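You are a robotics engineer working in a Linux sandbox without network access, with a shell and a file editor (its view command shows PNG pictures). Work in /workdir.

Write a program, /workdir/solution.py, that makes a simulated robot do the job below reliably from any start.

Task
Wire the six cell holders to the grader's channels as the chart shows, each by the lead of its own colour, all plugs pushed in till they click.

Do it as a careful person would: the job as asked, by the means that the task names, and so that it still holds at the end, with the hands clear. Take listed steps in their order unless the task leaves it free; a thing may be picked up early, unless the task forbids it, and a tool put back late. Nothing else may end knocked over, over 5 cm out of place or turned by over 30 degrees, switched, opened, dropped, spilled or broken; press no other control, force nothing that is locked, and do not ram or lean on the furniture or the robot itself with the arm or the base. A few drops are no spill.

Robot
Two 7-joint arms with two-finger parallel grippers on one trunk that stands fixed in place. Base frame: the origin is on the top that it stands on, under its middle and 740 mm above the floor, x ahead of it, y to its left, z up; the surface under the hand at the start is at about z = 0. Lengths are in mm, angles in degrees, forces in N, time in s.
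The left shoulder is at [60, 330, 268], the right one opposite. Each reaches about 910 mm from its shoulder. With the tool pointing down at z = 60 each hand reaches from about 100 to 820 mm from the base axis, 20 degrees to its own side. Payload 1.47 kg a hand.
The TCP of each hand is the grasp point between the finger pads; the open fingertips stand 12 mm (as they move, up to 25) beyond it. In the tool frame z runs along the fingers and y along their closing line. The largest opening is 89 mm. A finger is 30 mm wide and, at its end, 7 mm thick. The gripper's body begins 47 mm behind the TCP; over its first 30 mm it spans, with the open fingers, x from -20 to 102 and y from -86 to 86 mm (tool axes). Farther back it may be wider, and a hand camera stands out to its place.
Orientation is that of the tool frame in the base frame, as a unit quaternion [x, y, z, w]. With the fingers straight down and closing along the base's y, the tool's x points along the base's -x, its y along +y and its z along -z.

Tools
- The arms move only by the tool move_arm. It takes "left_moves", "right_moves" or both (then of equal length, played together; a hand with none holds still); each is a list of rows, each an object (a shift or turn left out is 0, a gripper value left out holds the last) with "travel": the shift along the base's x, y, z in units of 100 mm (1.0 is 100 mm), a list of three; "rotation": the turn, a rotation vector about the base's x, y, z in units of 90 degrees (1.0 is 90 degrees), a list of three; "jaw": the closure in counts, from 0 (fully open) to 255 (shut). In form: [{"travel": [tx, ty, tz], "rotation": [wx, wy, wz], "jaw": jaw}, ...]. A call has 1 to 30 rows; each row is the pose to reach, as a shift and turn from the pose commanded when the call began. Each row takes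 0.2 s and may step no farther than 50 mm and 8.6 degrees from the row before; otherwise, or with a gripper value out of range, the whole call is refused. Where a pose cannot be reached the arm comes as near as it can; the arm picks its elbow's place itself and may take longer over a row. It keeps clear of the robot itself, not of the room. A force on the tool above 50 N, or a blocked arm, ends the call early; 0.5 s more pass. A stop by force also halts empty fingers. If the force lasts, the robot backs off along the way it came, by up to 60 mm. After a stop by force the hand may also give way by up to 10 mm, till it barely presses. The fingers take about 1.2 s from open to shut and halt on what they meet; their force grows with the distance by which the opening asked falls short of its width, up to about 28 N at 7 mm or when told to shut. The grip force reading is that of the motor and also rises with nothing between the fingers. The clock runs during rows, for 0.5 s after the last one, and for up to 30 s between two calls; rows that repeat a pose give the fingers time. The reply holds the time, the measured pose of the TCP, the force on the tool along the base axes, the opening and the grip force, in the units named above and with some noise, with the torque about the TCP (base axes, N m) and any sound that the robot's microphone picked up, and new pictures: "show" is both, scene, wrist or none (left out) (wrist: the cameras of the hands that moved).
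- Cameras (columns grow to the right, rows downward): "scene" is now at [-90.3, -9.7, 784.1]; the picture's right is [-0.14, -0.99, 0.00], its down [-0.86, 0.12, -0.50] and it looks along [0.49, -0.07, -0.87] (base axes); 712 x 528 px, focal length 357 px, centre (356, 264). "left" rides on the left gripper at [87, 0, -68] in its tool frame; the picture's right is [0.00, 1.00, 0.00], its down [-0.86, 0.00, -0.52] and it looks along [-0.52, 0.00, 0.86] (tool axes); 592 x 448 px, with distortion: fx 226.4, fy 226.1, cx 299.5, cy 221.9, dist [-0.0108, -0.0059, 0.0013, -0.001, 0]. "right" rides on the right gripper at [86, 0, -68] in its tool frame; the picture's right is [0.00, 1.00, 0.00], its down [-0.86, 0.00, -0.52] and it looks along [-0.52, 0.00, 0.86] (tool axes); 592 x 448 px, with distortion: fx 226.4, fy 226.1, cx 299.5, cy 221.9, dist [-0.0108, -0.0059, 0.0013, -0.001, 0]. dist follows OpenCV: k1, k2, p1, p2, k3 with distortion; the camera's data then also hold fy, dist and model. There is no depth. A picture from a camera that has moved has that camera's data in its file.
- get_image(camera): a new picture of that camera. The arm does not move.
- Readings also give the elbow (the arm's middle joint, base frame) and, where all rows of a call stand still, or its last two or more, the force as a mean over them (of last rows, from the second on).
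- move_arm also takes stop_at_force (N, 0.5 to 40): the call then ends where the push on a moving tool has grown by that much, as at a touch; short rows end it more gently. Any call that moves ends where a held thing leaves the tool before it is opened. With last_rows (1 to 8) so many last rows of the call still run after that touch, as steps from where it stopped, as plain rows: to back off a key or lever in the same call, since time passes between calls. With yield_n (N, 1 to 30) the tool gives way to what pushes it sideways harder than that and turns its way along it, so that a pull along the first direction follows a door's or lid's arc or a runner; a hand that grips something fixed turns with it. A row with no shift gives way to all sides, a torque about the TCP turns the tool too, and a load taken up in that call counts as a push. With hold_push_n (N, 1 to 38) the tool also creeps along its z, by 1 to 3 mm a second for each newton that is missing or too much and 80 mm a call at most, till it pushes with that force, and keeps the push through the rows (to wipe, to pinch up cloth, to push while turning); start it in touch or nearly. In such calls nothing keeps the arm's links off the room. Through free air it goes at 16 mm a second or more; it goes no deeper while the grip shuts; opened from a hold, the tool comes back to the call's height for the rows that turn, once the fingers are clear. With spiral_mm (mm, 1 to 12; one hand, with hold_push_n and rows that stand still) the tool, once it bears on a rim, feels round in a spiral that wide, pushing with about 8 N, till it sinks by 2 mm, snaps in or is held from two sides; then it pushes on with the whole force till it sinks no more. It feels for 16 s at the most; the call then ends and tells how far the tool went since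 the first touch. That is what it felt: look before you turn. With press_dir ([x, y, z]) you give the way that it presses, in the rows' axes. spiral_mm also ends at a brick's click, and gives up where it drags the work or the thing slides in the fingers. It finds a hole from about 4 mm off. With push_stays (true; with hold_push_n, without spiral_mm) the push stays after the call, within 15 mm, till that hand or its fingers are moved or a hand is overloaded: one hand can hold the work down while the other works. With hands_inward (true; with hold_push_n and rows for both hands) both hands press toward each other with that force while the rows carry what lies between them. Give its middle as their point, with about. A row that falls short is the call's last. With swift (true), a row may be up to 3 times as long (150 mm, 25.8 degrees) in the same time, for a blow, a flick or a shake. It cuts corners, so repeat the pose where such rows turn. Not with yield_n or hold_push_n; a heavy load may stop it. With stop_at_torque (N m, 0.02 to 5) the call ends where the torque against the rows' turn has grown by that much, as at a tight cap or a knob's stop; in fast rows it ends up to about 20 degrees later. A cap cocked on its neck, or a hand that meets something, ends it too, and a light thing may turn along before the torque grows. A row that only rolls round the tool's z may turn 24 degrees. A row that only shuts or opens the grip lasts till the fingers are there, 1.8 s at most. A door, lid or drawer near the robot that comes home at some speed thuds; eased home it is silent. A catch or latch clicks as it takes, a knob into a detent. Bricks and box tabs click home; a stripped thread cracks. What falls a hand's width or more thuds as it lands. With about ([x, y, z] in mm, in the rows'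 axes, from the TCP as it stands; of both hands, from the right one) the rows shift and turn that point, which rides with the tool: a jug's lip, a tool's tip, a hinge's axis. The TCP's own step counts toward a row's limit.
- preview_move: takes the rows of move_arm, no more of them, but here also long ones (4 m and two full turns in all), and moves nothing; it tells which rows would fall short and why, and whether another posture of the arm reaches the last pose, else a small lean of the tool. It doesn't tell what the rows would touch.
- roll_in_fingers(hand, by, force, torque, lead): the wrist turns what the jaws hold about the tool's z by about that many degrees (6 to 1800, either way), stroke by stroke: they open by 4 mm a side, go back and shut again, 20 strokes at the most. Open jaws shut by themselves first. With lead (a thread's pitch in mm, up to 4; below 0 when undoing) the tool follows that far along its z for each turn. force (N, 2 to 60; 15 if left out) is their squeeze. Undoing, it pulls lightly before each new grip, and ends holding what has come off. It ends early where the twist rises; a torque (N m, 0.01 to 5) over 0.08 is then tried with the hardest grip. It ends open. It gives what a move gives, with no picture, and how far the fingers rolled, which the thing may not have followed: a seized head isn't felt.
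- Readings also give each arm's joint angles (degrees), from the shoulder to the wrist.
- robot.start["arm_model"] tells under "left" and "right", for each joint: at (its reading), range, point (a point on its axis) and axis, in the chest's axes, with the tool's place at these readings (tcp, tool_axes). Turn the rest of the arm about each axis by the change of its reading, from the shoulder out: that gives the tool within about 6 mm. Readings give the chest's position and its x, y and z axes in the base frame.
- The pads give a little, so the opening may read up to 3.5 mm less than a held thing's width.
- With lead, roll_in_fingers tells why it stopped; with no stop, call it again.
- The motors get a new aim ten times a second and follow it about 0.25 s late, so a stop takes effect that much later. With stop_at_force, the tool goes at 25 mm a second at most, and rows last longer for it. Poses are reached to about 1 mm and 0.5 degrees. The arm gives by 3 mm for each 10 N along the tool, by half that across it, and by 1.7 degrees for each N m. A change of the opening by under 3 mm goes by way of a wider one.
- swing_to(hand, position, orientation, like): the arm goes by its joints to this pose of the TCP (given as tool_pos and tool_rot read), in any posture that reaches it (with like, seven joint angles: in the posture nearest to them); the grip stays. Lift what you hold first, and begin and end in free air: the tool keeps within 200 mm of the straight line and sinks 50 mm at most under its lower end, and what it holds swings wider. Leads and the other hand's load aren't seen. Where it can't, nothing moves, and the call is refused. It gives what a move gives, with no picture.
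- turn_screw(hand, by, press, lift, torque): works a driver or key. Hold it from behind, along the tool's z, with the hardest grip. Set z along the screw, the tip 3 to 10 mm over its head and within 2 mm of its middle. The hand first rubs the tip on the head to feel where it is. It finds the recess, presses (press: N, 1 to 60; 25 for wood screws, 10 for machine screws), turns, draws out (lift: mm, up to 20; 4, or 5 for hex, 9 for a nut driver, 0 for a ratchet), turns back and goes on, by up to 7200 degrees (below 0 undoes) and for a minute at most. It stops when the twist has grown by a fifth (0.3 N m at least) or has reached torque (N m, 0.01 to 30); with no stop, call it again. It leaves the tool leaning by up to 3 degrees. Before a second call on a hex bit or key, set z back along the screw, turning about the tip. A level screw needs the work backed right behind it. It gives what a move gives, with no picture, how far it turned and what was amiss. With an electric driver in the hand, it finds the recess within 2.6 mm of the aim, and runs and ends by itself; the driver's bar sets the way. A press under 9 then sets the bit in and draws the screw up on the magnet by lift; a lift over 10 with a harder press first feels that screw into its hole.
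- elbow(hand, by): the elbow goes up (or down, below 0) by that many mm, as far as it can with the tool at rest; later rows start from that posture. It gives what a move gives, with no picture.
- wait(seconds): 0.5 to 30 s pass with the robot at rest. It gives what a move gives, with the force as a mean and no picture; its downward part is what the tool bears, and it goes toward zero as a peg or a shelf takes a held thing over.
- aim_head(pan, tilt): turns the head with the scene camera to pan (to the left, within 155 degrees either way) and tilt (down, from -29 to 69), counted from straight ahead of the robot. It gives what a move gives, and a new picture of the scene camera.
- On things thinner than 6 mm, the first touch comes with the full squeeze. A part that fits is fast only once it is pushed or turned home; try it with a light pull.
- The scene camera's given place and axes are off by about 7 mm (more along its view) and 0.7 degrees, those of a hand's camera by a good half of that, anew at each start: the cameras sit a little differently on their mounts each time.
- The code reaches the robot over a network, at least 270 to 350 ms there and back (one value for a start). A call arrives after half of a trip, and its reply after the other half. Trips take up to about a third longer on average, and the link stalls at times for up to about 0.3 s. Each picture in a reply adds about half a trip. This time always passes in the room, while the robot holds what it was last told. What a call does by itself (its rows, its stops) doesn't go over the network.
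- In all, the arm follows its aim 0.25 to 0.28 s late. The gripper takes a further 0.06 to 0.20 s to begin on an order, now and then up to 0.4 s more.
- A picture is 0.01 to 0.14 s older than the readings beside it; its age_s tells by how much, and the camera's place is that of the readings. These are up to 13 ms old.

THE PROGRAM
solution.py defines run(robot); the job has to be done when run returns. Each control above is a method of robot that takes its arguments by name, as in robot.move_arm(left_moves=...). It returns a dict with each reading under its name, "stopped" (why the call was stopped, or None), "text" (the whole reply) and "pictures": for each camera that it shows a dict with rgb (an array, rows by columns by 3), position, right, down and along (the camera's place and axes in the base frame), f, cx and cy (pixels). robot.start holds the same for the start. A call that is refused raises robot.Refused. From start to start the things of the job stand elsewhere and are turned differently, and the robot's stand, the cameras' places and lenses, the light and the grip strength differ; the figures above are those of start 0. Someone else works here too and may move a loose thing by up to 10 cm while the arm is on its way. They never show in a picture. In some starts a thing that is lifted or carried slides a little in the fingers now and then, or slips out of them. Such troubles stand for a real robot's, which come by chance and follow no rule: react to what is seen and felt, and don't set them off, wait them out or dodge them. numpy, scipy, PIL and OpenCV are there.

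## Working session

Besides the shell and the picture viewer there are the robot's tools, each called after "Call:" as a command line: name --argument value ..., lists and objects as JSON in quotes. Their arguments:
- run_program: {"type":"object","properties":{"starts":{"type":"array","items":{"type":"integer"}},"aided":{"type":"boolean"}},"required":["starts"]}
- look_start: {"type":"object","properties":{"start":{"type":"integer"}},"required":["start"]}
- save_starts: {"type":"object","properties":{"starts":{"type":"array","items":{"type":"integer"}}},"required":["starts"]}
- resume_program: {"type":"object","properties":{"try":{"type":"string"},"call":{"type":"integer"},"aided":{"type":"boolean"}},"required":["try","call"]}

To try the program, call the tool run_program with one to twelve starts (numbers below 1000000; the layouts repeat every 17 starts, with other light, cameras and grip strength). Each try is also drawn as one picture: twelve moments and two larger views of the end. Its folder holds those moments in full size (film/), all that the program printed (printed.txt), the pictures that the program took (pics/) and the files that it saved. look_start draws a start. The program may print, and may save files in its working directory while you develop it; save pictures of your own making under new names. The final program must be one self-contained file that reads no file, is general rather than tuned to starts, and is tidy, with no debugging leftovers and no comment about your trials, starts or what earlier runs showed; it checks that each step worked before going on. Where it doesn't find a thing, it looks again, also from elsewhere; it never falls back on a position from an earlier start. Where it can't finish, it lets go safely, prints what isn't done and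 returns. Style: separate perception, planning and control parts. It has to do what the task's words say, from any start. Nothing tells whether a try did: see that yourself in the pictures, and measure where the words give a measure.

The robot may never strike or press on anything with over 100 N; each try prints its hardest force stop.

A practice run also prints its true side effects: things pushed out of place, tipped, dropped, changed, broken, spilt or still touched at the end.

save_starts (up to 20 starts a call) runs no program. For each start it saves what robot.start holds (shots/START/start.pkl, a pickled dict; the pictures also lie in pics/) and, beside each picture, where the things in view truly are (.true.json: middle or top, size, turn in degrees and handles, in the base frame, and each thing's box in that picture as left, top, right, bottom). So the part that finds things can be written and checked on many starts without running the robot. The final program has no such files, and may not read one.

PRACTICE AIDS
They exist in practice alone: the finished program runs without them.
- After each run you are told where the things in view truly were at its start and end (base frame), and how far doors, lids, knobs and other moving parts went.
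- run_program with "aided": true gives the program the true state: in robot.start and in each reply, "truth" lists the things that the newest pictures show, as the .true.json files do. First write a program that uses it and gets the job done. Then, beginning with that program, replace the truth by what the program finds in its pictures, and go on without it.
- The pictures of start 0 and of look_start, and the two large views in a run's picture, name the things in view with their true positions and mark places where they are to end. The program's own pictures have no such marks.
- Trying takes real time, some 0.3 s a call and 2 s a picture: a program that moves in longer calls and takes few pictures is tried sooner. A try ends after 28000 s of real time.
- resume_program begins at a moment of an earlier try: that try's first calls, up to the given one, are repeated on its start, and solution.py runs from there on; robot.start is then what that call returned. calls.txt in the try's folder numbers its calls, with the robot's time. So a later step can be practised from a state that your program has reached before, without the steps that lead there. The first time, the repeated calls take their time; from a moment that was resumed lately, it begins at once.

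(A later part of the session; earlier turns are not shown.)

```bash
cd /workdir; cat src/c_plugs.py; cat dev/wrap.py dev/build.sh; ls runs tmp
```

```text
# ---- plugs ---------------------------------------------------------------------------

# Edges that cross a held plug's picture: a point of each in the plug's frame, and the way along
# the plug in which the picture gets brighter there.
HELD_EDGES_FROM_BEHIND = ((14.7, 4.2, 6.0, 1), (14.7, 0.7, 6.0, 1), (-12.8, 1.0, 4.4, 1),
                          (-22.5, 0.7, 1.9, -1), (-11.7, 4.8, -6.0, -1))
HELD_EDGES_FROM_AHEAD = ((-13.0, 4.8, 6.0, -1), (-12.8, 0.7, 6.0, 1), (-23.0, 0.7, 2.9, -1),
                         (13.3, 4.5, -6.0, 1))


@dataclass
class Part:
    """A part of a lead."""

    colour: str
    frame: Frame

    def is_same(self, other, tolerance):
        return (other.colour == self.colour
                and np.linalg.norm((other.frame.origin - self.frame.origin)[:2]) < tolerance)


@dataclass
class Plug(Part):
    """A plug as it was seen; body and boot tell how clearly those parts show (-1 to 1)."""

    body: float = 1.0
    boot: float = 1.0

    @property
    def clear(self):
        return self.body > 0.3 and self.boot > -0.35 and self.body + 0.6 * self.boot > 0.5


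class PlugMatcher:
    """Compares a piece of a picture with how a plug of one colour would look there."""

    WEIGHTS = np.float32([1, 1, 2, 1])  # of the top, the sides, the boot and the tail

    def __init__(self, view, colour, middle, shifts):
        self.view, self.scale = view, view.pixels_per_mm(middle)
        centre = view.project(middle)
        around = view.project(middle + corners((-34, -34, -20), (34, 34, 30)))
        half = np.minimum(np.abs(around - centre).max(0), 50 * self.scale).clip(2, 120)
        self.corner, self.size = np.floor(centre - half).astype(int), np.ceil(2 * half).astype(int) + 2
        offsets = np.clip(view.project(middle + shifts) - centre, -100, 100)
        self.margin = int(np.abs(offsets).max()) + 2
        self.offsets = np.float32(offsets + self.margin)
        own, dark = self._cut(view.colours[colour]), self._cut(view.dark)
        other = self._cut(view.any_colour) - own
        gains = [2 * own + other - 1, own - 0.4 * (1 - own - other - dark), 2 * dark + other - 1, own]
        self.open = self._cut(view.open)[..., None]
        self.gains = np.dstack(gains) * self.open

    def _cut(self, image):
        shift = np.float32(np.c_[np.eye(2), self.margin - self.corner])
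        return cv2.warpAffine(image, shift, tuple(map(int, self.size + 2 * self.margin)))

    def _silhouette(self, points):
        pixels = (np.clip(self.view.project(points) - self.corner, -999, 999) + 0.5) * 4 - 0.5
        mask = np.zeros(self.size[::-1] * 4, np.uint8)
        cv2.fillConvexPoly(mask, cv2.convexHull((pixels * 16).round().astype(np.int32)), 255, shift=4)
        return cv2.resize(mask, tuple(map(int, self.size)), interpolation=cv2.INTER_AREA) / np.float32(255)

    def parts(self, frame):
        """The pixels that each part of a plug at this frame would fill."""
        top, body, boot, tail = (self._silhouette(frame.to_base(part))
                                 for part in (PLUG_TOP, PLUG_BODY, PLUG_BOOT, PLUG_TAIL))
        if frame.to_local(self.view.frame.origin)[0] > -BODY_HALF[0]:
            boot = boot * (1 - body)
        else:
            top, body = top * (1 - boot), body * (1 - boot)
        return np.dstack([top, np.maximum(body - top, 0), boot, tail * (1 - np.maximum(body, boot))])

    def scores(self, frame):
        """For each shift of a plug from this frame, the area that it explains in square mm."""
        scores = cv2.matchTemplate(self.gains, self.parts(frame) * self.WEIGHTS, cv2.TM_CCORR)
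        return cv2.remap(scores, self.offsets, None, cv2.INTER_CUBIC) / self.scale ** 2

    def clearness(self, frame):
        """The summed gain and the area of each part; what is hidden counts a little."""
        parts, inner = self.parts(frame), np.s_[self.margin:-self.margin]
        return [(image[inner, inner] * parts).sum((0, 1)) for image in (self.gains, 0.3 + 0.7 * self.open)]


def fit_plug(views, colour, place, bench_z, reach):
    """The plug that best explains the views, within reach of a place.

    It is taken to lie flat on the bench unless several views tell otherwise.
    """
    stereo = len(views) > 1
    frame, lift = level_frame(place, 0), 0.0
    for step, twists, tips, lifts in ((1.25, range(0, 360, 15), range(0, 61, 20), np.arange(0, 36, 2.0)),
                                      (0.35, range(-12, 13, 3), range(-15, 16, 5), np.arange(-3, 3.1, 0.5))):
        across = np.arange(-round(reach / step), round(reach / step) + 1) * step
        shifts = np.array([[[x, y, z] for x in across for y in across]
                           for z in (lifts if stereo else [0.0])])
        trials = [dipped_frame(np.r_[frame.origin[:2], bench_z + resting_height(dip) + lift], heading, dip)
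                  for heading in frame.heading + np.array(twists)
                  for dip in frame.dip + np.array(tips if stereo else [0])]
        middle = np.mean([trial.origin for trial in trials], 0)
        matchers = [PlugMatcher(view, colour, middle, shifts) for view in views]
        raised = lift + shifts[..., 2]
        fits = []
        for trial in trials:
            scores = (np.mean([matcher.scores(trial) for matcher in matchers], 0)
                      - 1.0 * abs(trial.dip) - np.maximum(3 * raised, -30 * raised))
            shift = shifts.reshape(-1, 3)[scores.argmax()]
            fits.append((scores.max(), Frame(trial.origin + shift, trial.axes), lift + shift[2]))
        _, frame, lift = max(fits, key=lambda fit: fit[0])
        reach = 3.0
    gains, areas = np.sum([matcher.clearness(frame) for matcher in matchers], 0)
    return Plug(colour, frame, float(gains[0] / (areas[0] + 1)), float(gains[2] / (areas[2] + 1)))


def find_plugs(view, rail, colours):
    """The loose plugs of these colours that show clearly in front of the rail."""
    step, far = 1.5, rail.frame.origin[0] + 5
    grid = plane_grid([far, 600, rail.bench_z + 10], [0, -1, 0], [-1, 0, 0], (1250, far - 60), step)
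    plugs = []
    for colour in colours:
        filled = view.sample(view.colours[colour] * view.open, grid)
        small = cv2.dilate(cv2.blur(filled, (41, 41)), np.ones((31, 31))) < 0.5
        fullness = cv2.GaussianBlur(filled, (0, 0), 4.0 / step) * small
        for _ in range(7):
            cell = np.unravel_index(fullness.argmax(), fullness.shape)
            if fullness[cell] < 0.48:
                break
            plug = fit_plug([view], colour, grid[cell], rail.bench_z, 12)
            fullness[np.linalg.norm(grid - grid[cell], axis=2) < 10] = 0
            if plug.clear:
                local = np.abs(plug.frame.to_local(grid))
                fullness[(local[..., 0] < 22) & (local[..., 1] < 10)] = 0
                plugs.append(plug)
    return best_pairs(plugs)


def best_pairs(plugs):
    """At most the two clearest plugs of each colour, and only one at a place."""
    kept = []
    for plug in sorted(plugs, key=lambda plug: -plug.body - 0.3 * plug.boot):
        offsets = [np.abs(other.frame.to_local(plug.frame.origin)[:2]) for other in kept]
        if sum(other.colour == plug.colour for other in kept) < 2 and not any(
                np.all(offset < ((24, 9) if other.colour == plug.colour else (12, 6)))
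                for other, offset in zip(kept, offsets)):
            kept.append(plug)
    return kept


def find_held_plug(view, expected):
    """By how much the plug between the fingers has risen and tipped nose down there, or None.

    The fingers shade the plug, so it is found by its edges and not by its colour.
    """
    from_behind = expected.to_local(view.frame.origin)[0] < 0
    edges = np.array(HELD_EDGES_FROM_BEHIND if from_behind else HELD_EDGES_FROM_AHEAD)
    probes = np.array([[[[x + step * bright, y * flank, z] for step in (0.9, -0.9)]
                        for flank in (1, -1)] for x, y, z, bright in edges])
    rises, tips = np.arange(-10, 8.1, 0.25), np.arange(-45, 45.1, 1.0)
    tipped = np.array([probes @ turn("y", tip).T for tip in tips])
    points = expected.to_base(tipped[:, None] + np.outer(rises, UP)[:, None, None, None])
    shades = view.sample(view.rgb.astype(np.float32), points)
    contrast = (shades[..., 0, :] - shades[..., 1, :]).mean(-2).max(-1).clip(0)
    score = np.sqrt(contrast + 6).sum(-1) - 0.2 * np.abs(rises) - 0.06 * np.abs(tips)[:, None]
    tip, rise = np.unravel_index(score.argmax(), score.shape)
    log("edges", contrast[tip, rise].round())
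    if np.sort(contrast[tip, rise])[-3] < 15:
        return None
    return rises[rise], tips[tip]


def socket_gap(view, rail, index, colour):
    """How far the plug in a socket stands out from its home, or None if none shows there.

    It is told by the two ends of the black boot, seen from straight above.
    """
    home = rail.seated_plug(index)
    gaps, sways = np.arange(-3, 10.1, 0.25), np.arange(-4, 4.1, 0.5)
    shifts = np.array([[[-gap, sway, 0] for sway in sways] for gap in gaps])[:, :, None]

    def shade(image, x, z):
        points = np.array([[x, y, z] for y in (-0.8, 0, 0.8)])
        return view.sample(image, home.to_base(shifts + points)).mean(2)

    score = sum(np.sqrt((shade(view.brightness, x + way, z) - shade(view.brightness, x - way, z)).clip(0))
                for x, z, way in ((-BODY_HALF[0], 5.0, 1.3), (BOOT_END, 2.0, -1.3)))
    best = np.unravel_index(score.argmax(), score.shape)
    body = np.mean([shade(view.colours[colour], x, 6.5)[best] for x in range(-10, 11, 2)])
    boot = np.mean([shade(view.dark, x, 4.0)[best] for x in (-21, -19, -17)])
    log("gap", int(index), gaps[best[0]], sways[best[1]], body, boot, score.max())
    return gaps[best[0]] if min(body, boot) > 0.5 else None


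# ---- cables --------------------------------------------------------------------------

TRACE_STEP = 4.0
CLOUD_STEP = 1.5
NO_CABLES = np.zeros((0, 3))


@dataclass
class Spot(Part):
    """A piece of cable; its x points along the cable to the plug, which is so far away."""

    along: float
    clutter: float


def seen_at(view, points, height):
    """Where points appear to be if they are taken to lie at this height."""
    rays = points - view.frame.origin
    return view.frame.origin + rays * (height - view.frame.origin[2]) / rays[..., 2:]


def trace_cable(view, colour, plug_frame, bench_z, length):
    """Points along a plug's cable from its boot on, a step apart, taken to lie on the bench."""
    own = view.colours[colour] * view.open
    gain = own + 0.3 * np.maximum(view.any_colour - own, 1 - view.open) - 0.35
    boot, start = seen_at(view, plug_frame.to_base([[BOOT_END + 4, 0, 0], [BOOT_END, 0, 0]]),
                          bench_z + CABLE_RADIUS)
    paths, headings = start[None, None], np.arctan2(*(start - boot)[1::-1])[None]
    scores = peaks = np.zeros(1)
    bends = np.radians([0, 5, -5, 12, -12, 24, -24])
    best = (0.0, paths[0])
    for _ in range(int(length / TRACE_STEP)):
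        parents = np.repeat(np.arange(len(paths)), len(bends))
        headings = np.add.outer(headings, bends).ravel()
        steps = TRACE_STEP * np.c_[np.cos(headings), np.sin(headings), 0 * headings]
        ends = paths[parents, -1] + steps
        scores = (np.add.outer(scores, -1.2 * bends ** 2).ravel()
                  + view.sample(gain, [ends, ends - steps / 2]).mean(0))
        peaks = np.maximum(peaks[parents], scores)
        order = np.argsort(-scores)
        order = order[scores[order] > peaks[order] - 2.0]
        if not len(order):
            break
        cells = np.c_[ends[:, :2] / 1.5, headings / 0.15].round()[order]
        kept = order[np.sort(np.unique(cells, axis=0, return_index=True)[1])[:250]]
        paths = np.concatenate([paths[parents[kept]], ends[kept, None]], 1)
        headings, scores, peaks = headings[kept], scores[kept], peaks[kept]
        if scores[0] > best[0]:
            best = (scores[0], paths[0])
    return best[1]


def trace_anywhere(view, rail, colour):
    """Some plain stretches of a lead's cable on the bench."""
    step, far = 2.0, rail.frame.origin[0] - 20
    grid = plane_grid([far, 600, rail.bench_z + CABLE_RADIUS], [0, -1, 0], [-1, 0, 0], (1200, far - 40), step)
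    filled = view.sample(view.colours[colour] * view.open, grid)
    thin = cv2.GaussianBlur(filled, (0, 0), 1.0) - 1.5 * cv2.GaussianBlur(filled, (0, 0), 5.0)
    traces = []
    while thin.max() > 0.2 and len(traces) < 4:
        seed = grid[np.unravel_index(thin.argmax(), thin.shape)]
        ahead, behind = max(
            ([trace_cable(view, colour, level_frame(seed - BOOT_END * direction(way), way), rail.bench_z, 160)
              for way in (heading, heading + 180)] for heading in range(0, 180, 30)),
            key=lambda halves: sum(map(len, halves)))
        traces.append(np.r_[ahead[:0:-1], behind])
        thin[np.linalg.norm(grid - seed, axis=2) < 100] = 0
    return traces


def other_colours(view, *colours):
    return np.max([view.colours[name] for name in COLOURS if name not in colours], 0) * view.open


def share_filled(view, image, frame, along, sideways, height=0.0):
    """For each distance along a frame, the share of the points across it that the image fills."""
    points = np.array([[[x, y, height] for y in sideways] for x in along])
    return (view.sample(image, frame.to_base(points)) > 0.5).mean(1)


def clutter_at(view, colour, frame):
    """How much else lies where fingers would come down astride a cable; a crossing is about 1."""
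    astride, beside = range(-19, 20), np.r_[-19:-6, 7:20]
    own = view.colours[colour]
    return sum(share_filled(view, image, frame, range(-20, 21), sideways).sum() / 3.5
               for image, sideways in ((view.any_colour - own, astride), (own, beside),
                                       (1 - view.open, astride)))


def cable_spots(view, colour, trace):
    """The pieces of a traced cable that show plainly."""
    for i in range(9, len(trace) - 3, 2):
        frame = level_frame(trace[i], heading_of(trace[i - 3] - trace[i + 3]))
        if share_filled(view, view.colours[colour], frame, range(-8, 9), [0]).mean() > 0.5:
            yield Spot(colour, frame, i * TRACE_STEP - BOOT_END, clutter_at(view, colour, frame))


def find_cables(views, around, bench_z):
    """For each colour, the points about a level frame that all views show in that colour.

    They lie a grid step apart across the width of each cable, at the height of its middle.
    """
    heights = bench_z + CABLE_RADIUS + np.r_[0:16, 16:55:2]
    level = around.to_base(plane_grid([75, 45, 0], [0, -1, 0], [-1, 0, 0], (90, 135), CLOUD_STEP))
    grid = level * [1, 1, 0] + np.outer(heights, UP)[:, None, None]
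    fills, seen = [], []
    for view in views:
        maps = cv2.GaussianBlur(np.dstack([*view.colours.values(), view.open]), (0, 0), 1.0)
        samples = view.sample(maps, grid)
        seen.append(samples[..., -1:] > 0.9)
        fills.append(np.where(seen[-1], samples[..., :-1], 0.8))
    agreement = np.prod(fills, 0) * (np.min(fills, 0) > 0.45) * (np.sum(seen, 0) > 1)
    peaks = (agreement > 0) & (agreement == maximum_filter1d(agreement, 7, axis=0))
    peaks[1:] &= ~peaks[:-1]
    return {name: grid[peaks[..., i]] for i, name in enumerate(COLOURS)}


def cable_length(weights):
    """The length of cable that points of a cloud stand for, each by its weight."""
    return np.sum(weights) * CLOUD_STEP ** 2 / (2.5 * CABLE_RADIUS)


def about_plug(cables, plug):
    """The points that belong neither to a plug nor to its tail, nor to its bright pin."""
    points = []
    for name, own in cables.items():
        x, y, _ = plug.frame.to_local(own).T
        width = np.where(np.abs(x) < 19, 10.0, 6.0) if name == plug.colour else 0.0
        pin = (name == "white") & (x > 11) & (x < 29) & (np.abs(y) < 4.5)
        points.append(own[(np.abs(y) >= width) & ~pin])
    return np.concatenate(points)


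def cable_pieces(cables, spot):
    """The straight pieces of a spot's cable near it, each with the points that are not its own."""
    own = cables[spot.colour]
    others = np.concatenate([points for name, points in cables.items() if name != spot.colour])
    for point in own[np.linalg.norm((own - spot.frame.origin)[:, :2], axis=1) < 35][::4]:
        near = own[np.linalg.norm(own - point, axis=1) < 12]
        if len(near) > 20:
            spreads, ways = np.linalg.eigh(np.cov(near[:, :2].T))
            way = ways[:, 1] * np.copysign(1, ways[:, 1] @ spot.frame.axes[:2, 0])
            frame = level_frame(near.mean(0), heading_of(way))
            if spreads[0] < 3.5 and spreads[1] > 30:
                along = spot.along - spot.frame.to_local(frame.origin)[0]
                yield (Spot(spot.colour, frame, along, 0.0),
                       np.r_[others, own[np.abs(frame.to_local(own)[:, 1]) > 5]])


def crowding(view, frames, tail, but=None):
    """For plugs at these frames, the share of the room that they, their tails and the fingers
    need which is taken up. What is out of sight counts a little."""
    zone = plane_grid([45, 33, -4], [0, -1, 0], [-1, 0, 0], (66, 45 + tail), 3.0).reshape(-1, 3)
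    taken = cv2.blur(other_colours(view, but) - 0.06 * view.open, (3, 3))
    return 0.06 + view.sample(taken, [frame.to_base(zone) for frame in frames]).mean(1)


# ---------------- development wrapper ----------------
import pickle as _pickle, time as _time, traceback as _tb
np.set_printoptions(precision=1, suppress=True, linewidth=220, legacy='1.25')
_CALLS = []
_LOG = open('log.txt', 'w')
MOST_ROUNDS = globals().get('DEV_ROUNDS', 26)
def log(*a):
    print('[%d]' % len(_CALLS), *[round(x, 2) if isinstance(x, (float, np.floating)) else x for x in a], flush=True, file=_LOG)
def _strip(r):
    r = dict(r)
    r['pictures'] = {k: {a: b for a, b in v.items() if a != 'rgb'} for k, v in r.get('pictures', {}).items()}
    return r
class _Tap:
    def __init__(s, robot):
        s.r = robot; s.start = robot.start; s.Refused = robot.Refused
    def __getattr__(s, name):
        def f(**kw):
            r = getattr(s.r, name)(**kw)
            _CALLS.append((name, kw, _strip(r)))
            if r.get('heard') and 'hold_push_n' not in kw: log('HEARD', r['heard'])
            if r.get('stopped') and 'hold_push_n' not in kw: log('STOPPED', r['stopped'])
            return r
        return f
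_run = globals().get('dev_run', run)
def run(robot):
    t = _time.time()
    try:
        _run(_Tap(robot))
    except Exception:
        print(_tb.format_exc())
    finally:
        _pickle.dump((_strip(robot.start), _CALLS), open('log.pkl', 'wb'))
        print('real', round(_time.time() - t), 'cpu', round(_time.process_time()), 'calls', len(_CALLS), 'clock', _CALLS[-1][2].get('clock') if _CALLS else 0)
#!/bin/sh
# build.sh [extra.py]: development build of solution.py
cd /workdir
cat src/[a-z]_*.py $1 dev/wrap.py > solution.py && python -c "import ast;ast.parse(open('solution.py').read())" && wc -l solution.py
runs:
002_start1
003_start0
004_start0
005_start0
006_start0
007_start0
009_start0
010_start0
011_start0
011_start1
011_start2
011_start3
012_start2
013_start0
014_start1
015_start0
015_start1
015_start2
015_start4
015_start5
015_start6
015_start7
015_start8
016_start0
016_start1
016_start10
016_start11
016_start2
016_start3
016_start4
016_start5
016_start6
016_start7
016_start8
016_start9
017_start0
018_start0
019_start0
019_start3
020_start0
020_start1
020_start10
020_start11
020_start2
020_start3
020_start4
020_start5
020_start6
020_start7
020_start8
020_start9
021_start0
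021_start11
021_start12
021_start13
021_start14
021_start15
021_start16
021_start2
021_start4
021_start5
021_start7
021_start8

tmp:
a.png
b.png
brief.sh
c.png
calls.py
cam.py
dry.py
ev1.py
ev1_0.pkl
ev1_1.pkl
ev1b.py
grid.py
lib.py
look.py
lookmap.py
m0.png
m1.png
mkset.py
mont.py
new1.py
ov.py
rounds.py
set.pkl
show.py
src_v2
src_v3
src_v4
src_v5
t.py
t1.py
t10.py
t11.py
t12.py
t13.py
t14.py
t15.py
t16.py
t17.py
t2.py
t20.py
t21.py
t22.py
t3.py
t30.py
t31.py
t32.py
t4.py
t5.py
t6.py
t7.py
t8.py
t9.py
tr.py
z.png
```

```bash
cd /workdir; cp -r src tmp/src_v6; python tmp/rounds.py 021 | cut -c1-220
```

```text
== 021_start0
  97 P yel(377,-140,84) l>5 @100 g13.3 (-0.25,1.0) OK swing
  117 P yel(421,-141,39) l>9 @120 dip-5 roll-16 g14.0 (-4.25,5.0) NOCLICK [1.2 -1.1 3.6] (-0.5,7.0) sits badly lay aside [349.3 -215.2 33.9]
  162 P gre(274,28,-66) r>7 @165 g13.0 (0.0,1.0) OK swing
  184 P gre(314,41,-84) r>10 @187 INDIRECT g13.0 lay aside [310.9 29.1 26.7]
  223 P pur(230,-75,129) l>8 swing @228 down[2,1,-1] g13.2 (-0.25,0.0) OK swing
  244 P pur(289,-59,129) r>11 swing @249 !!the plug has no room
  250 P pur(289,-59,129) l>11 @254 !!the plug has no room swing
  256 D pur(253,-200,18) l>188 @259 h0 g3.2 * pull3 * pull4 * pull3 * pull5 !!the lead is caught *
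  277 D pur(236,-225,35) l>220 @280 h0 down[-2,0,0] g3.4 * pull3 * pull3 * pull4 !!the lead is caught * swing
  298 D pur(317,-241,93) r>188 @303 h0 g3.9 * pull2 * pull4 * pull4 * pull4 * pull4 <pop> swing gap2:-2.25/0.15/0.0 gap6:-2.5/0.0/0.0 gap8:10.0/0.0/0.0 gap11:7.0/0.0/0.0 pressed 8 0.0 0.0 [0.9 1.2 0.3] [] swing
  349 P pur(331,-139,-6) r>8 @352 dip5 z18 h2 g12.9 (0.0,3.0) OK
  368 P pur(263,-101,57) r>11 @371 sw-30 h3 * * slid[-30,0,1] @381 b0.77/0.53 roll16 h17 !!cables lie about the plug
  382 D pur(231,-170,79) l>76 @386 h0 g2.6 swing
  403 P pur(247,-254,-18) r>11 @407 g12.9 (-1.0,1.0) OK swing
  426 P blu(303,-101,-90) r>6 @429 sw25 * * slid[-23,0,0] @440 sw5 h3 slid[-2,-1,0] g12.8 (0.25,3.0) OK
  459 P blu(171,39,-108) r>2 @462 g13.0 (-0.75,0.0) OK pressed 0 0.0 12.9 [0.4 0.6 1.3] [] pressed 1 0.0 13.1 [1. -0.3 0.4] [] pressed 3 0.0 12.7 [-0.1 0.3 0.8] [] pressed 4 0.0 12.8 [1.3 0.5 0.3] [] pressed 5 0.0 13.2 [
== 021_start2
  19 P yel(362,-160,114) l>5 @23 g12.8 (-1.75,0.0) OK swing
  41 P yel(410,-142,60) r>9 @45 roll19 h6 * down[0,-1,-4] !!something is under the fingers
  51 D yel(325,-214,8) l>116 @55 h0 g2.6 swing
  74 P yel(317,-10,75) r>9 @78 dip5 !!the plug has no room
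  79 P yel(316,-10,72) l>9 @83 dip5 g13.1 (-1.0,5.0) OK swing
  123 P pur(213,-167,117) r>11 @127 b0.48/0.4 sw60 h13 !!cables lie about the plug
  128 D pur(256,-259,121) r>100 @131 h0 g3.5
  150 P pur(246,-361,-111) r>11 @153 g12.7 (-1.25,1.0) OK swing
  174 P gre(279,84,-81) r>7 @177 h1 g13.3 (-0.25,0.0) OK
  195 P gre(325,86,-96) r>10 @198 INDIRECT g13.2 lay aside [230.2 142. 29.1] *
  210 P gre(261,158,-171) r>10 @213 sw35 * * slid[32,0,1] @224 dip-15 z10 b0.45/0.31 sw39 slid[-1,0,1] g13.2 None lay aside [288.9 -298.9 30.2] *
  241 P gre(278,-301,24) r>10 @244 sw25 slid[2,-1,1] @254 b-0.03/-1.0 !!the plug is no longer there
  255 P gre(237,-314,18) l>10 swing @260 sw-25 h2 INDIRECT slid[1,1,1] @270 dip75 z24 b-0.83/-0.8 !!the plug is no longer there swing
  272 D gre(328,-280,-35) r>116 @276 h0 g2.9
  293 P gre(299,-339,-3) r>10 @297 dip25 z12 g13.3 (1.0,2.0) OK
  338 P red(411,22,-102) r>4 @342 roll19 g14.5 (-3.0,0.0) OK swing
  361 P whi(299,-82,126) l>3 @365 sw-10 slid[1,0,1] @374 dip-5 sw5 slid[0,2,2] g13.0 pull3 (-1.25,-6.0) NOCLICK [-1.2 -1.9 6.8] pull1 pull3 (-0.25,-5.0) NOCLICK [0.5 -2.3 5.8] lay aside [254.5 119.9 28.8] pull2 * pull3 *
  414 P whi(335,-54,144) l>3 @417 dip-5 roll-7 g13.6 (-3.5,5.0) OK
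  435 P whi(367,76,63) l>1 @438 dip10 z12 sw5 down[-2,1,1] slid[0,0,1] @447 h3 down[-3,-1,-1] g13.3 (-2.25,4.0) OK
  465 P blu(245,-65,-123) r>6 @469 sw45 slid[0,1,-1] @478 b-0.08/0.2 !!the plug is no longer there
  479 D blu(337,178,-143) l>220 @484 h12 !!the cable does not lie free there swing
  487 D blu(294,142,-130) l>164 @491 h9 !!the cable does not lie free there
  493 D blu(314,160,-141) l>204 @497 h0 down[-2,0,-1] g0.0 !!the fingers did not close on the cable alone
  507 D blu(339,179,-144) l>236 @511 h10 * down[1,0,-4] !!something is under the fingers
  519 P blu(276,-15,-75) r>6 @523 sw-45 h4 slid[1,0,0] @532 b0.32/-0.29 !!the plug is no longer there
  533 P blu(291,-69,-72) r>6 @536 dip-5 sw-45 down[-1,-2,-1] slid[-2,-1,1] @544 b0.09/0.71 !!the plug is no longer there END [0, 1, 3, 4, 5, 7, 8, 9, 10, 11] failed 13
== 021_start4
  19 P whi(289,-269,96) r>3 @22 g13.4 None lay aside [285.2 79.5 28.3]
  56 P gre(294,-38,-48) r>10 @60 sw-30 * * slid[-14,-1,0] @71 sw50 slid[0,0,0] g13.1 (0.25,-1.0) OK
  111 P red(300,-155,-99) r>0 @114 g12.8 (0.5,2.0) OK swing
  133 P blu(160,-132,-102) r>6 @136 h7 * down[1,1,-9] !!something is under the fingers
  142 P whi(219,-271,120) l>3 @146 sw5 h7 slid[1,1,0] @155 sw5 h16 !!cables lie about the plug swing
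  156 D blu(185,-28,-112) r>108 swing @161 h0 g3.6
  177 P blu(275,-100,-42) l>6 @181 down[0,0,-2] g13.2 (-1.0,0.0) OK swing
  200 D blu(135,-56,-90) r>76 @204 h0 g3.4
  222 P blu(205,-25,36) l>2 @226 h1 g12.7 (-0.5,4.0) OK
  244 D whi(307,-233,-159) r>204 @249 h0 g3.6 * pull2 * pull5 !!the lead is caught
  265 P whi(224,-282,126) l>3 @269 roll19 h8 g14.4 * pull3 * pull4 * !!the lead is caught swing
  308 D pur(270,-298,145) r>132 @311 h0 g2.5 * pull2 * pull3 * pull4 * pull5 !!the lead is caught swing
  332 D pur(366,-357,-178) r>244 @336 h0 g3.0
  354 P whi(287,-334,117) r>3 @357 dip60 z22 !!the plug has no room
  358 P whi(286,-336,120) r>3 @361 dip60 z22 !!the plug has no room
  362 D whi(248,-332,169) r>68 @365 None !!the cable does not lie free there
  366 P whi(286,-335,117) r>3 @369 dip60 z22 !!the plug has no room
  370 P whi(226,-277,84) l>3 @374 dip25 z14 down[0,-1,2] g13.3 (-3.25,5.0) OK swing
  393 D whi(328,-378,143) r>60 @398 None !!the cable does not lie free there swing
  401 P pur(316,-308,33) r>11 @404 dip55 z21 b0.54/0.23 sw34 h6 INDIRECT * * slid[-18,0,-26] @414 b0.21/0.22 !!the plug is no longer there
  415 D whi(305,-345,106) r>68 @419 h0 g3.2 swing
  439 D whi(304,-367,-165) r>116 @442 h0 g3.1
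  460 P whi(253,-321,93) r>1 @463 dip25 z13 g13.2 * pull2 * pull4 pull5 * !!the lead is caught
  482 P whi(249,-330,84) r>1 @485 g17.2 !!the fingers did not close on the plug alone
  493 D whi(278,-384,150) r>68 @497 h0 g3.3 END [0, 2, 3, 4, 6, 7, 8, 10] failed 13
== 021_start5
  57 P whi(224,-50,93) l>3 @61 g12.7 (-1.0,1.0) OK swing
  78 D whi(295,-124,97) l>60 @81 h0 g3.4
  98 P whi(337,67,105) l>1 @101 dip20 z12 sw9 slid[0,0,0] @110 dip20 z12 g13.4 (-1.25,3.0) OK
  143 P red(409,-60,-87) l>0 @147 roll-19 g14.0 * pull3 pull3 (-2.5,0.0) OK
  166 P blu(320,-39,-108) r>6 @170 h7 * down[-1,0,-2] g12.7 (0.5,5.0) OK swing
  203 P yel(352,-191,78) l>5 @207 h4 * down[0,0,-2] g13.3 (0.5,-6.0) OK
  242 P pur(258,-193,75) l>8 @246 h2 g13.3 (-1.0,-2.0) OK
  260 P pur(226,-178,57) r>11 @264 g12.9 (-0.25,2.0) OK END [0, 1, 2, 3, 4, 5, 6, 7, 8, 9, 10, 11] failed 
== 021_start7
  20 P yel(317,-215,78) l>5 @24 g13.3 (-1.25,-2.0) OK swing
  41 P yel(361,-205,96) r>9 @45 roll19 g14.5 (-4.0,1.0) OK
  63 P gre(300,-42,-81) r>7 @66 h2 g13.1 (-1.0,0.0) OK
  82 P gre(342,-38,-96) r>10 @85 roll12 INDIRECT g13.0 lay aside [260.1 -30.5 27.6] *
  97 P gre(271,-54,-78) r>10 @101 dip5 z12 g12.9 pull2 (-0.5,13.0) OK
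  119 P red(243,-140,-75) r>4 @122 sw40 slid[0,0,1] @132 sw40 slid[0,-1,0] g13.3 (-1.0,0.0) OK
  150 P red(214,-223,-81) r>0 @153 dip5 h2 * down[1,0,-3] !!something is under the fingers swing
  161 D red(233,-150,-108) r>76 @164 h0 g2.8
  181 P red(236,-84,156) l>0 @185 dip25 z12 h7 g13.0 (0.5,1.0) OK swing
  244 P whi(237,-262,105) r>3 @248 h3 g13.0 (-1.25,2.0) OK
  266 P whi(281,-238,156) l>1 swing @271 sw-45 slid[2,-1,-1] <pop, pop> swing @286 b0.69/0.54 sw30 h18 !!cables lie about the plug gap1:-2.0/0.15/0.0 gap7:5.25/0.59/0.0 swing gap8:-3.0/0.0/0.05 gap10:-2.25/0.11/0.0 gap11
  312 P whi(295,-213,141) l>1 swing @317 b0.68/0.52 sw-25 h1 slid[0,1,0] @327 dip-5 roll-7 g13.6 (-2.5,0.0) OK swing
  345 P gre(318,-179,-33) r>7 @349 h8 * down[-2,3,-5] !!something is under the fingers
  355 P gre(323,-103,15) r>10 @359 dip5 h1 g13.4 (-1.25,1.0) OK
  374 P gre(320,-179,-27) r>7 @377 sw-15 h3 slid[0,1,0] @385 h10 * down[-1,0,-2] g13.0 (-1.5,0.0) OK
  401 P pur(178,-206,105) l>8 @405 swing !!the left arm cannot get there
  411 D pur(229,-411,98) r>212 @415 h0 g3.3
  434 P pur(101,-67,135) l>8 swing swing !!the left arm cannot get there swing
  449 P pur(100,-67,138) r>8 @454 !!the plug has no room
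  456 D pur(212,-112,159) l>140 @460 h0 g3.1 !!the lead is caught swing
  483 P pur(115,-191,-129) l>8 @486 !!the plug has no room
  487 P pur(108,-69,138) l>8 swing !!the left arm cannot get there swing
  498 P pur(115,-191,-129) l>8 @501 !!the plug has no room
  502 D pur(258,-123,151) l>180 @506 h0 g3.0
  544 P pur(179,-56,144) r>11 @547 g18.0 !!the fingers did not close on the plug alone END [0, 1, 2, 3, 4, 5, 6, 7, 8, 9, 10] failed 11
== 021_start8
  19 P whi(285,-151,90) l>3 @23 dip-5 g13.3 (-2.75,5.0) OK swing
  102 P blu(254,-36,-99) r>6 @106 down[-2,0,0] g13.3 (1.25,2.0) OK swing
  124 P blu(290,-43,-108) r>2 @127 sw15 slid[0,0,0] @136 dip-5 g12.8 (-1.0,6.0) OK
  152 P pur(229,-175,108) l>8 @156 g13.3 (-1.0,0.0) OK swing
  174 P pur(199,-210,105) l>11 @177 INDIRECT g13.2 lay aside [231.3 -217.5 26.5]
  189 P pur(237,-211,45) r>11 @193 g13.2 (1.0,0.0) OK swing
  251 P gre(295,143,-96) r>7 @254 sw-30 slid[1,1,0] @262 b-0.26/0.68 !!the plug is no longer there
  263 P gre(294,103,-105) r>7 @266 dip-5 sw-40 slid[-1,0,-1] @275 b-0.19/0.74 !!the plug is no longer there
  276 P gre(351,119,-108) r>7 @279 h3 down[1,0,-2] g12.7 (0.75,2.0) OK
  296 P gre(288,58,-90) r>10 @299 b0.42/0.63 sw50 INDIRECT down[0,-2,1] slid[0,0,0] @308 b0.58/0.54 sw30 INDIRECT slid[0,0,1] g13.1 lay aside [269.7 -33.7 28.1]
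  322 P gre(275,-37,-3) r>10 @326 * g13.2 (-0.75,0.0) OK gap1:1.75/1.0/0.85 gap3:1.75/1.0/0.97 END [0, 1, 2, 3, 4, 5, 6, 7, 8, 9, 10, 11] failed 
== 021_start11
  19 P gre(295,62,-66) r>7 @22 h1 down[0,0,-2] g13.2 (-2.0,1.0) OK
  39 P gre(333,77,-36) r>10 @43 sw40 * * slid[36,1,0] @53 h3 g12.5 (-0.75,-1.0) OK
  72 P whi(272,-125,84) l>3 @76 dip-5 g13.0 (-3.75,4.0) OK swing
  95 P whi(314,-126,93) l>1 @98 dip-5 g12.9 (-4.0,5.0) OK
  159 P blu(221,15,-75) r>6 @163 h2 g12.8 (-2.5,0.0) OK
  199 P yel(351,-226,99) r>5 @202 down[2,-1,0] g12.9 (-1.0,-3.0) OK
  241 P pur(230,-213,75) r>8 @244 * down[0,2,-4] !!something is under the fingers
  251 D pur(207,-303,79) l>92 swing @256 h0 swing g3.3
  301 P pur(259,-229,78) r>11 @305 b0.51/0.67 sw60 slid[1,-1,0] @314 sw20 slid[-1,0,-2] g12.9 (-1.0,37.0) sits badly lay aside [359.8 -270.2 31.3]
  330 P pur(357,-267,120) r>11 @333 dip10 z10 g12.9 (-0.5,-1.0) OK swing END [0, 1, 2, 3, 4, 5, 6, 7, 8, 9, 10, 11] failed 
== 021_start12
  19 P whi(319,-182,87) l>3 @23 dip-5 g13.2 (-3.0,5.0) OK swing
  41 P whi(272,-178,45) l>1 @44 dip-5 g12.8 (-2.5,5.0) OK
  81 P pur(200,-101,90) r>11 @85 g13.2 (-1.5,0.0) OK swing
  123 P gre(325,15,-108) r>10 @126 sw-45 h25 INDIRECT !!cables lie about the plug
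  127 D gre(266,110,43) l>196 @131 h0 g3.1 *
  148 P gre(375,-131,39) r>10 @152 dip5 sw-10 h4 slid[0,-1,1] @160 dip5 sw5 h3 slid[1,0,-1] g13.3 (5.25,6.0) OK
  180 P red(312,-37,-96) r>4 @183 dip-5 sw5 h21 !!cables lie about the plug
  184 P yel(364,-61,39) l>5 @188 dip5 b0.58/0.68 sw40 slid[0,-1,-1] @196 dip5 sw15 slid[0,1,0] g13.2 (-2.0,-3.0) OK
  214 P yel(329,-91,-60) r>9 @219 sw60 h1 slid[0,0,0] <pop> @229 g13.5 (0.5,0.0) OK gap0:10.0/0.0/0.0 gap2:0.75/0.15/0.0 gap3:2.0/1.0/0.93 gap4:0.25/0.0/0.0 gap6:7.0/0.0/0.0 gap7:-2.25/0.0/0.0 pressed 7 0.0 0.1 [-0.4 0.8
  262 P gre(360,71,63) l>7 @266 sw45 slid[-1,0,-1] @276 g13.1 (0.75,5.0) OK
  292 P red(316,16,6) l>4 @295 b0.52/0.48 roll-22 h35 !!cables lie about the plug
  318 P blu(164,-6,-54) l>2 @322 g13.4 (-1.25,1.0) OK swing
  339 D red(222,-93,65) l>172 @342 h0 g3.2
  377 D red(208,-76,78) l>156 @380 h0 g3.3
  396 P red(185,61,36) l>0 @399 g13.2 (0.25,0.0) OK pressed 1 0.0 13.0 [1.7 0.4 0.3] [] pressed 3 0.0 12.8 [2.4 0.1 0.3] [] pressed 5 0.0 12.8 [-0.6 0.3 -0.7] [] pressed 8 0.0 12.8 [1. 1.3 -0.1] [] pressed 9 0.0 12.7 [0.
== 021_start13
  58 P whi(286,-158,75) l>3 @61 dip-5 g13.1 (-3.25,4.0) OK
  78 P whi(329,-169,96) l>1 @81 dip-5 g12.5 (-3.25,5.0) OK
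  161 P pur(236,-32,126) r>11 @164 b0.64/0.55 sw45 slid[0,0,-1] @173 dip-15 z43 b-0.32/-0.54 !!the plug is no longer there
  174 D pur(302,-174,77) l>116 @178 h0 g3.6 *
  197 P pur(342,-298,-69) r>11 @201 dip10 z10 sw15 slid[0,0,-1] @211 z10 g13.4 (-0.25,7.0) OK
  229 P gre(302,-28,-90) r>7 @232 roll7 h6 down[0,0,-2] g13.3 (0.0,-8.0) OK
  248 P gre(338,-36,-114) r>10 @251 sw10 INDIRECT slid[0,2,1] @259 INDIRECT g12.9 lay aside [329.6 -60.7 26.9] swing
  274 P gre(337,-63,-72) r>10 @278 g13.2 (0.0,4.0) OK swing
  298 P blu(246,44,-114) r>6 @301 h1 g13.0 (-2.5,-1.0) OK
  316 P blu(205,62,-102) r>2 @319 sw10 slid[-1,1,-1] @328 g12.7 (-2.25,-1.0) OK END [0, 1, 2, 3, 4, 5, 6, 7, 8, 9, 10, 11] failed 
== 021_start14
  19 P red(315,30,-108) r>4 @22 down[1,1,-2] g13.2 (0.0,-2.0) OK
  40 P red(353,18,-108) l>0 @44 roll-16 h4 * down[0,0,-4] !!something is under the fingers
  49 D red(313,125,-14) l>132 @52 h0 g2.7 swing
  89 P whi(219,-109,114) l>3 @92 dip-5 g12.7 (-2.75,6.0) OK
  107 P whi(258,-92,120) l>1 @110 dip-5 g13.4 (-1.25,1.0) OK
  149 D gre(229,31,29) l>260 @153 h1 g3.3 * pull3 * pull4 !!the lead is caught
  168 P gre(338,-33,-93) r>10 @172 dip25 z12 !!the plug has no room
  173 P gre(340,-34,-93) l>10 @177 dip15 z15 b0.74/0.26 !!the plug has no room swing
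  179 P gre(338,-34,-93) r>10 @183 dip25 z12 !!the plug has no room
  184 P yel(312,-198,105) l>5 @188 g12.9 (3.0,-9.0) OK swing
  205 D yel(328,-254,36) r>76 @209 h0 g3.6
  227 P yel(257,-220,162) r>9 @230 dip5 g13.4 (-1.75,7.0) OK
  250 P gre(339,-33,-81) l>10 swing @255 dip20 z12 b0.76/0.54 !!the plug has no room
  256 P gre(338,-34,-81) r>10 @261 dip20 z13 b0.78/0.55 !!the plug has no room
  263 P gre(339,-34,-81) l>10 @267 dip15 z13 b0.73/0.58 !!the plug has no room swing
  269 P gre(337,-34,-81) r>10 @274 dip20 z12 b0.78/0.59 !!the plug has no room swing
  277 P gre(338,-34,-81) l>10 @281 dip20 z12 b0.76/0.59 !!the plug has no room
  282 P gre(337,-34,-81) r>10 @287 dip20 z12 b0.78/0.66 !!the plug has no room swing
  290 P pur(198,-195,90) r>8 @293 g12.9 (-2.25,3.0) OK swing
  311 D pur(230,-406,141) r>228 @314 h0 g3.1
  332 P pur(274,-197,102) r>11 @335 g13.1 (-2.5,1.0) OK swing
  353 P gre(338,-34,-81) l>10 @357 dip20 z12 !!the plug has no room swing
  379 P blu(135,-100,-54) l>2 @383 g12.9 (0.5,40.0) sits badly lay aside [240.2 149.5 25.3]
  400 P blu(243,135,90) l>2 @403 g13.2 (-0.25,10.0) OK
  421 P gre(337,-38,-78) r>10 @426 dip20 z12 b0.78/0.56 !!the plug has no room END [0, 1, 2, 3, 4, 5, 6, 7, 8, 9, 11] failed 13
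== 021_start15
  56 P gre(375,15,-96) r>7 @60 sw-10 h3 slid[-1,0,0] @68 h5 g13.2 (-3.0,-1.0) OK
  83 P gre(326,10,-42) r>10 @87 g12.7 (-0.75,42.0) sits badly lay aside [314.3 -361.8 27. ]
  101 P gre(316,-358,72) r>10 @104 g16.8 !!the fingers did not close on the plug alone
  113 D gre(245,-339,-66) r>124 @116 h0 * g3.4
  133 P gre(295,-386,-168) r>10 @137 INDIRECT g13.4 lay aside [314.3 -382. 25.8]
  150 D gre(338,-308,-35) r>132 @153 h0 g3.6 swing <thud>
  170 P red(402,-53,-90) r>4 @173 roll16 g13.9 (-5.0,-1.0) OK
  188 P red(357,-159,-84) l>0 @192 dip5 g12.8 (0.75,5.0) OK
  209 D gre(217,-195,-72) r>188 @213 h0 * g3.3
  267 P blu(260,100,-57) r>2 @270 sw60 * * slid[-90,1,0] @279 dip5 sw60 h1 slid[0,0,0] g13.3 (-3.25,-10.0) OK
  333 P pur(288,-167,75) l>8 @337 g13.0 (-2.0,0.0) OK swing
  352 P pur(215,-169,78) r>11 @356 sw55 slid[0,0,0] @364 b0.39/0.6 sw60 slid[1,1,0] g13.4 (-0.75,0.0) OK swing END [0, 1, 2, 3, 4, 5, 6, 7, 8, 9, 10, 11] failed 
== 021_start16
  40 P red(420,86,-93) l>0 @44 roll-25 down[0,-2,1] g15.0 (-3.0,-2.0) OK
  62 P whi(320,-86,93) l>3 @65 dip-5 g13.3 (8.0,-45.0) sits badly lay aside [209.9 100.3 17.8] *
  81 P whi(212,107,54) l>3 @84 dip-5 g13.1 (-1.25,9.0) OK
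  102 P whi(277,-89,81) l>1 @105 dip-5 g12.9 (-2.5,4.0) OK
  123 P pur(208,-163,105) l>8 @126 g13.0 (-1.75,-1.0) OK swing
  143 P pur(168,-172,102) r>11 @147 g12.7 (0.5,-1.0) OK swing
  209 P gre(288,12,-93) r>7 @212 g12.8 * pull3 * pull4 !!the lead is caught
  229 P gre(332,0,-105) r>7 @232 b0.6/0.64 sw40 slid[0,0,0] @241 g12.5 (-2.25,0.0) OK
  259 P gre(281,-32,-39) r>10 @263 dip5 g13.1 (0.75,1.0) OK
  282 P blu(249,-92,-105) r>6 @285 sw-45 slid[0,1,-1] @295 b-0.24/-0.07 !!the plug is no longer there
  296 P blu(242,-173,-108) r>6 @299 sw45 h1 * * slid[-32,0,0] @309 dip-15 z10 b-0.68/-0.25 !!the plug is no longer there
  310 P blu(258,-122,-105) r>6 @313 sw-45 h1 down[-1,0,-2] * slid[3,1,-1] @322 b-0.27/0.74 !!the plug is no longer there
  343 D blu(324,1,-110) l>196 @348 h0 g2.6 * swing
  368 P blu(332,0,54) l>2 @371 sw15 slid[1,1,0] @380 !!the plug is no longer there
  381 P blu(323,-26,45) l>2 @384 down[2,1,-1] g13.4 (-1.25,0.0) OK END [0, 1, 2, 3, 4, 5, 6, 7, 8, 9, 10, 11] failed 
```

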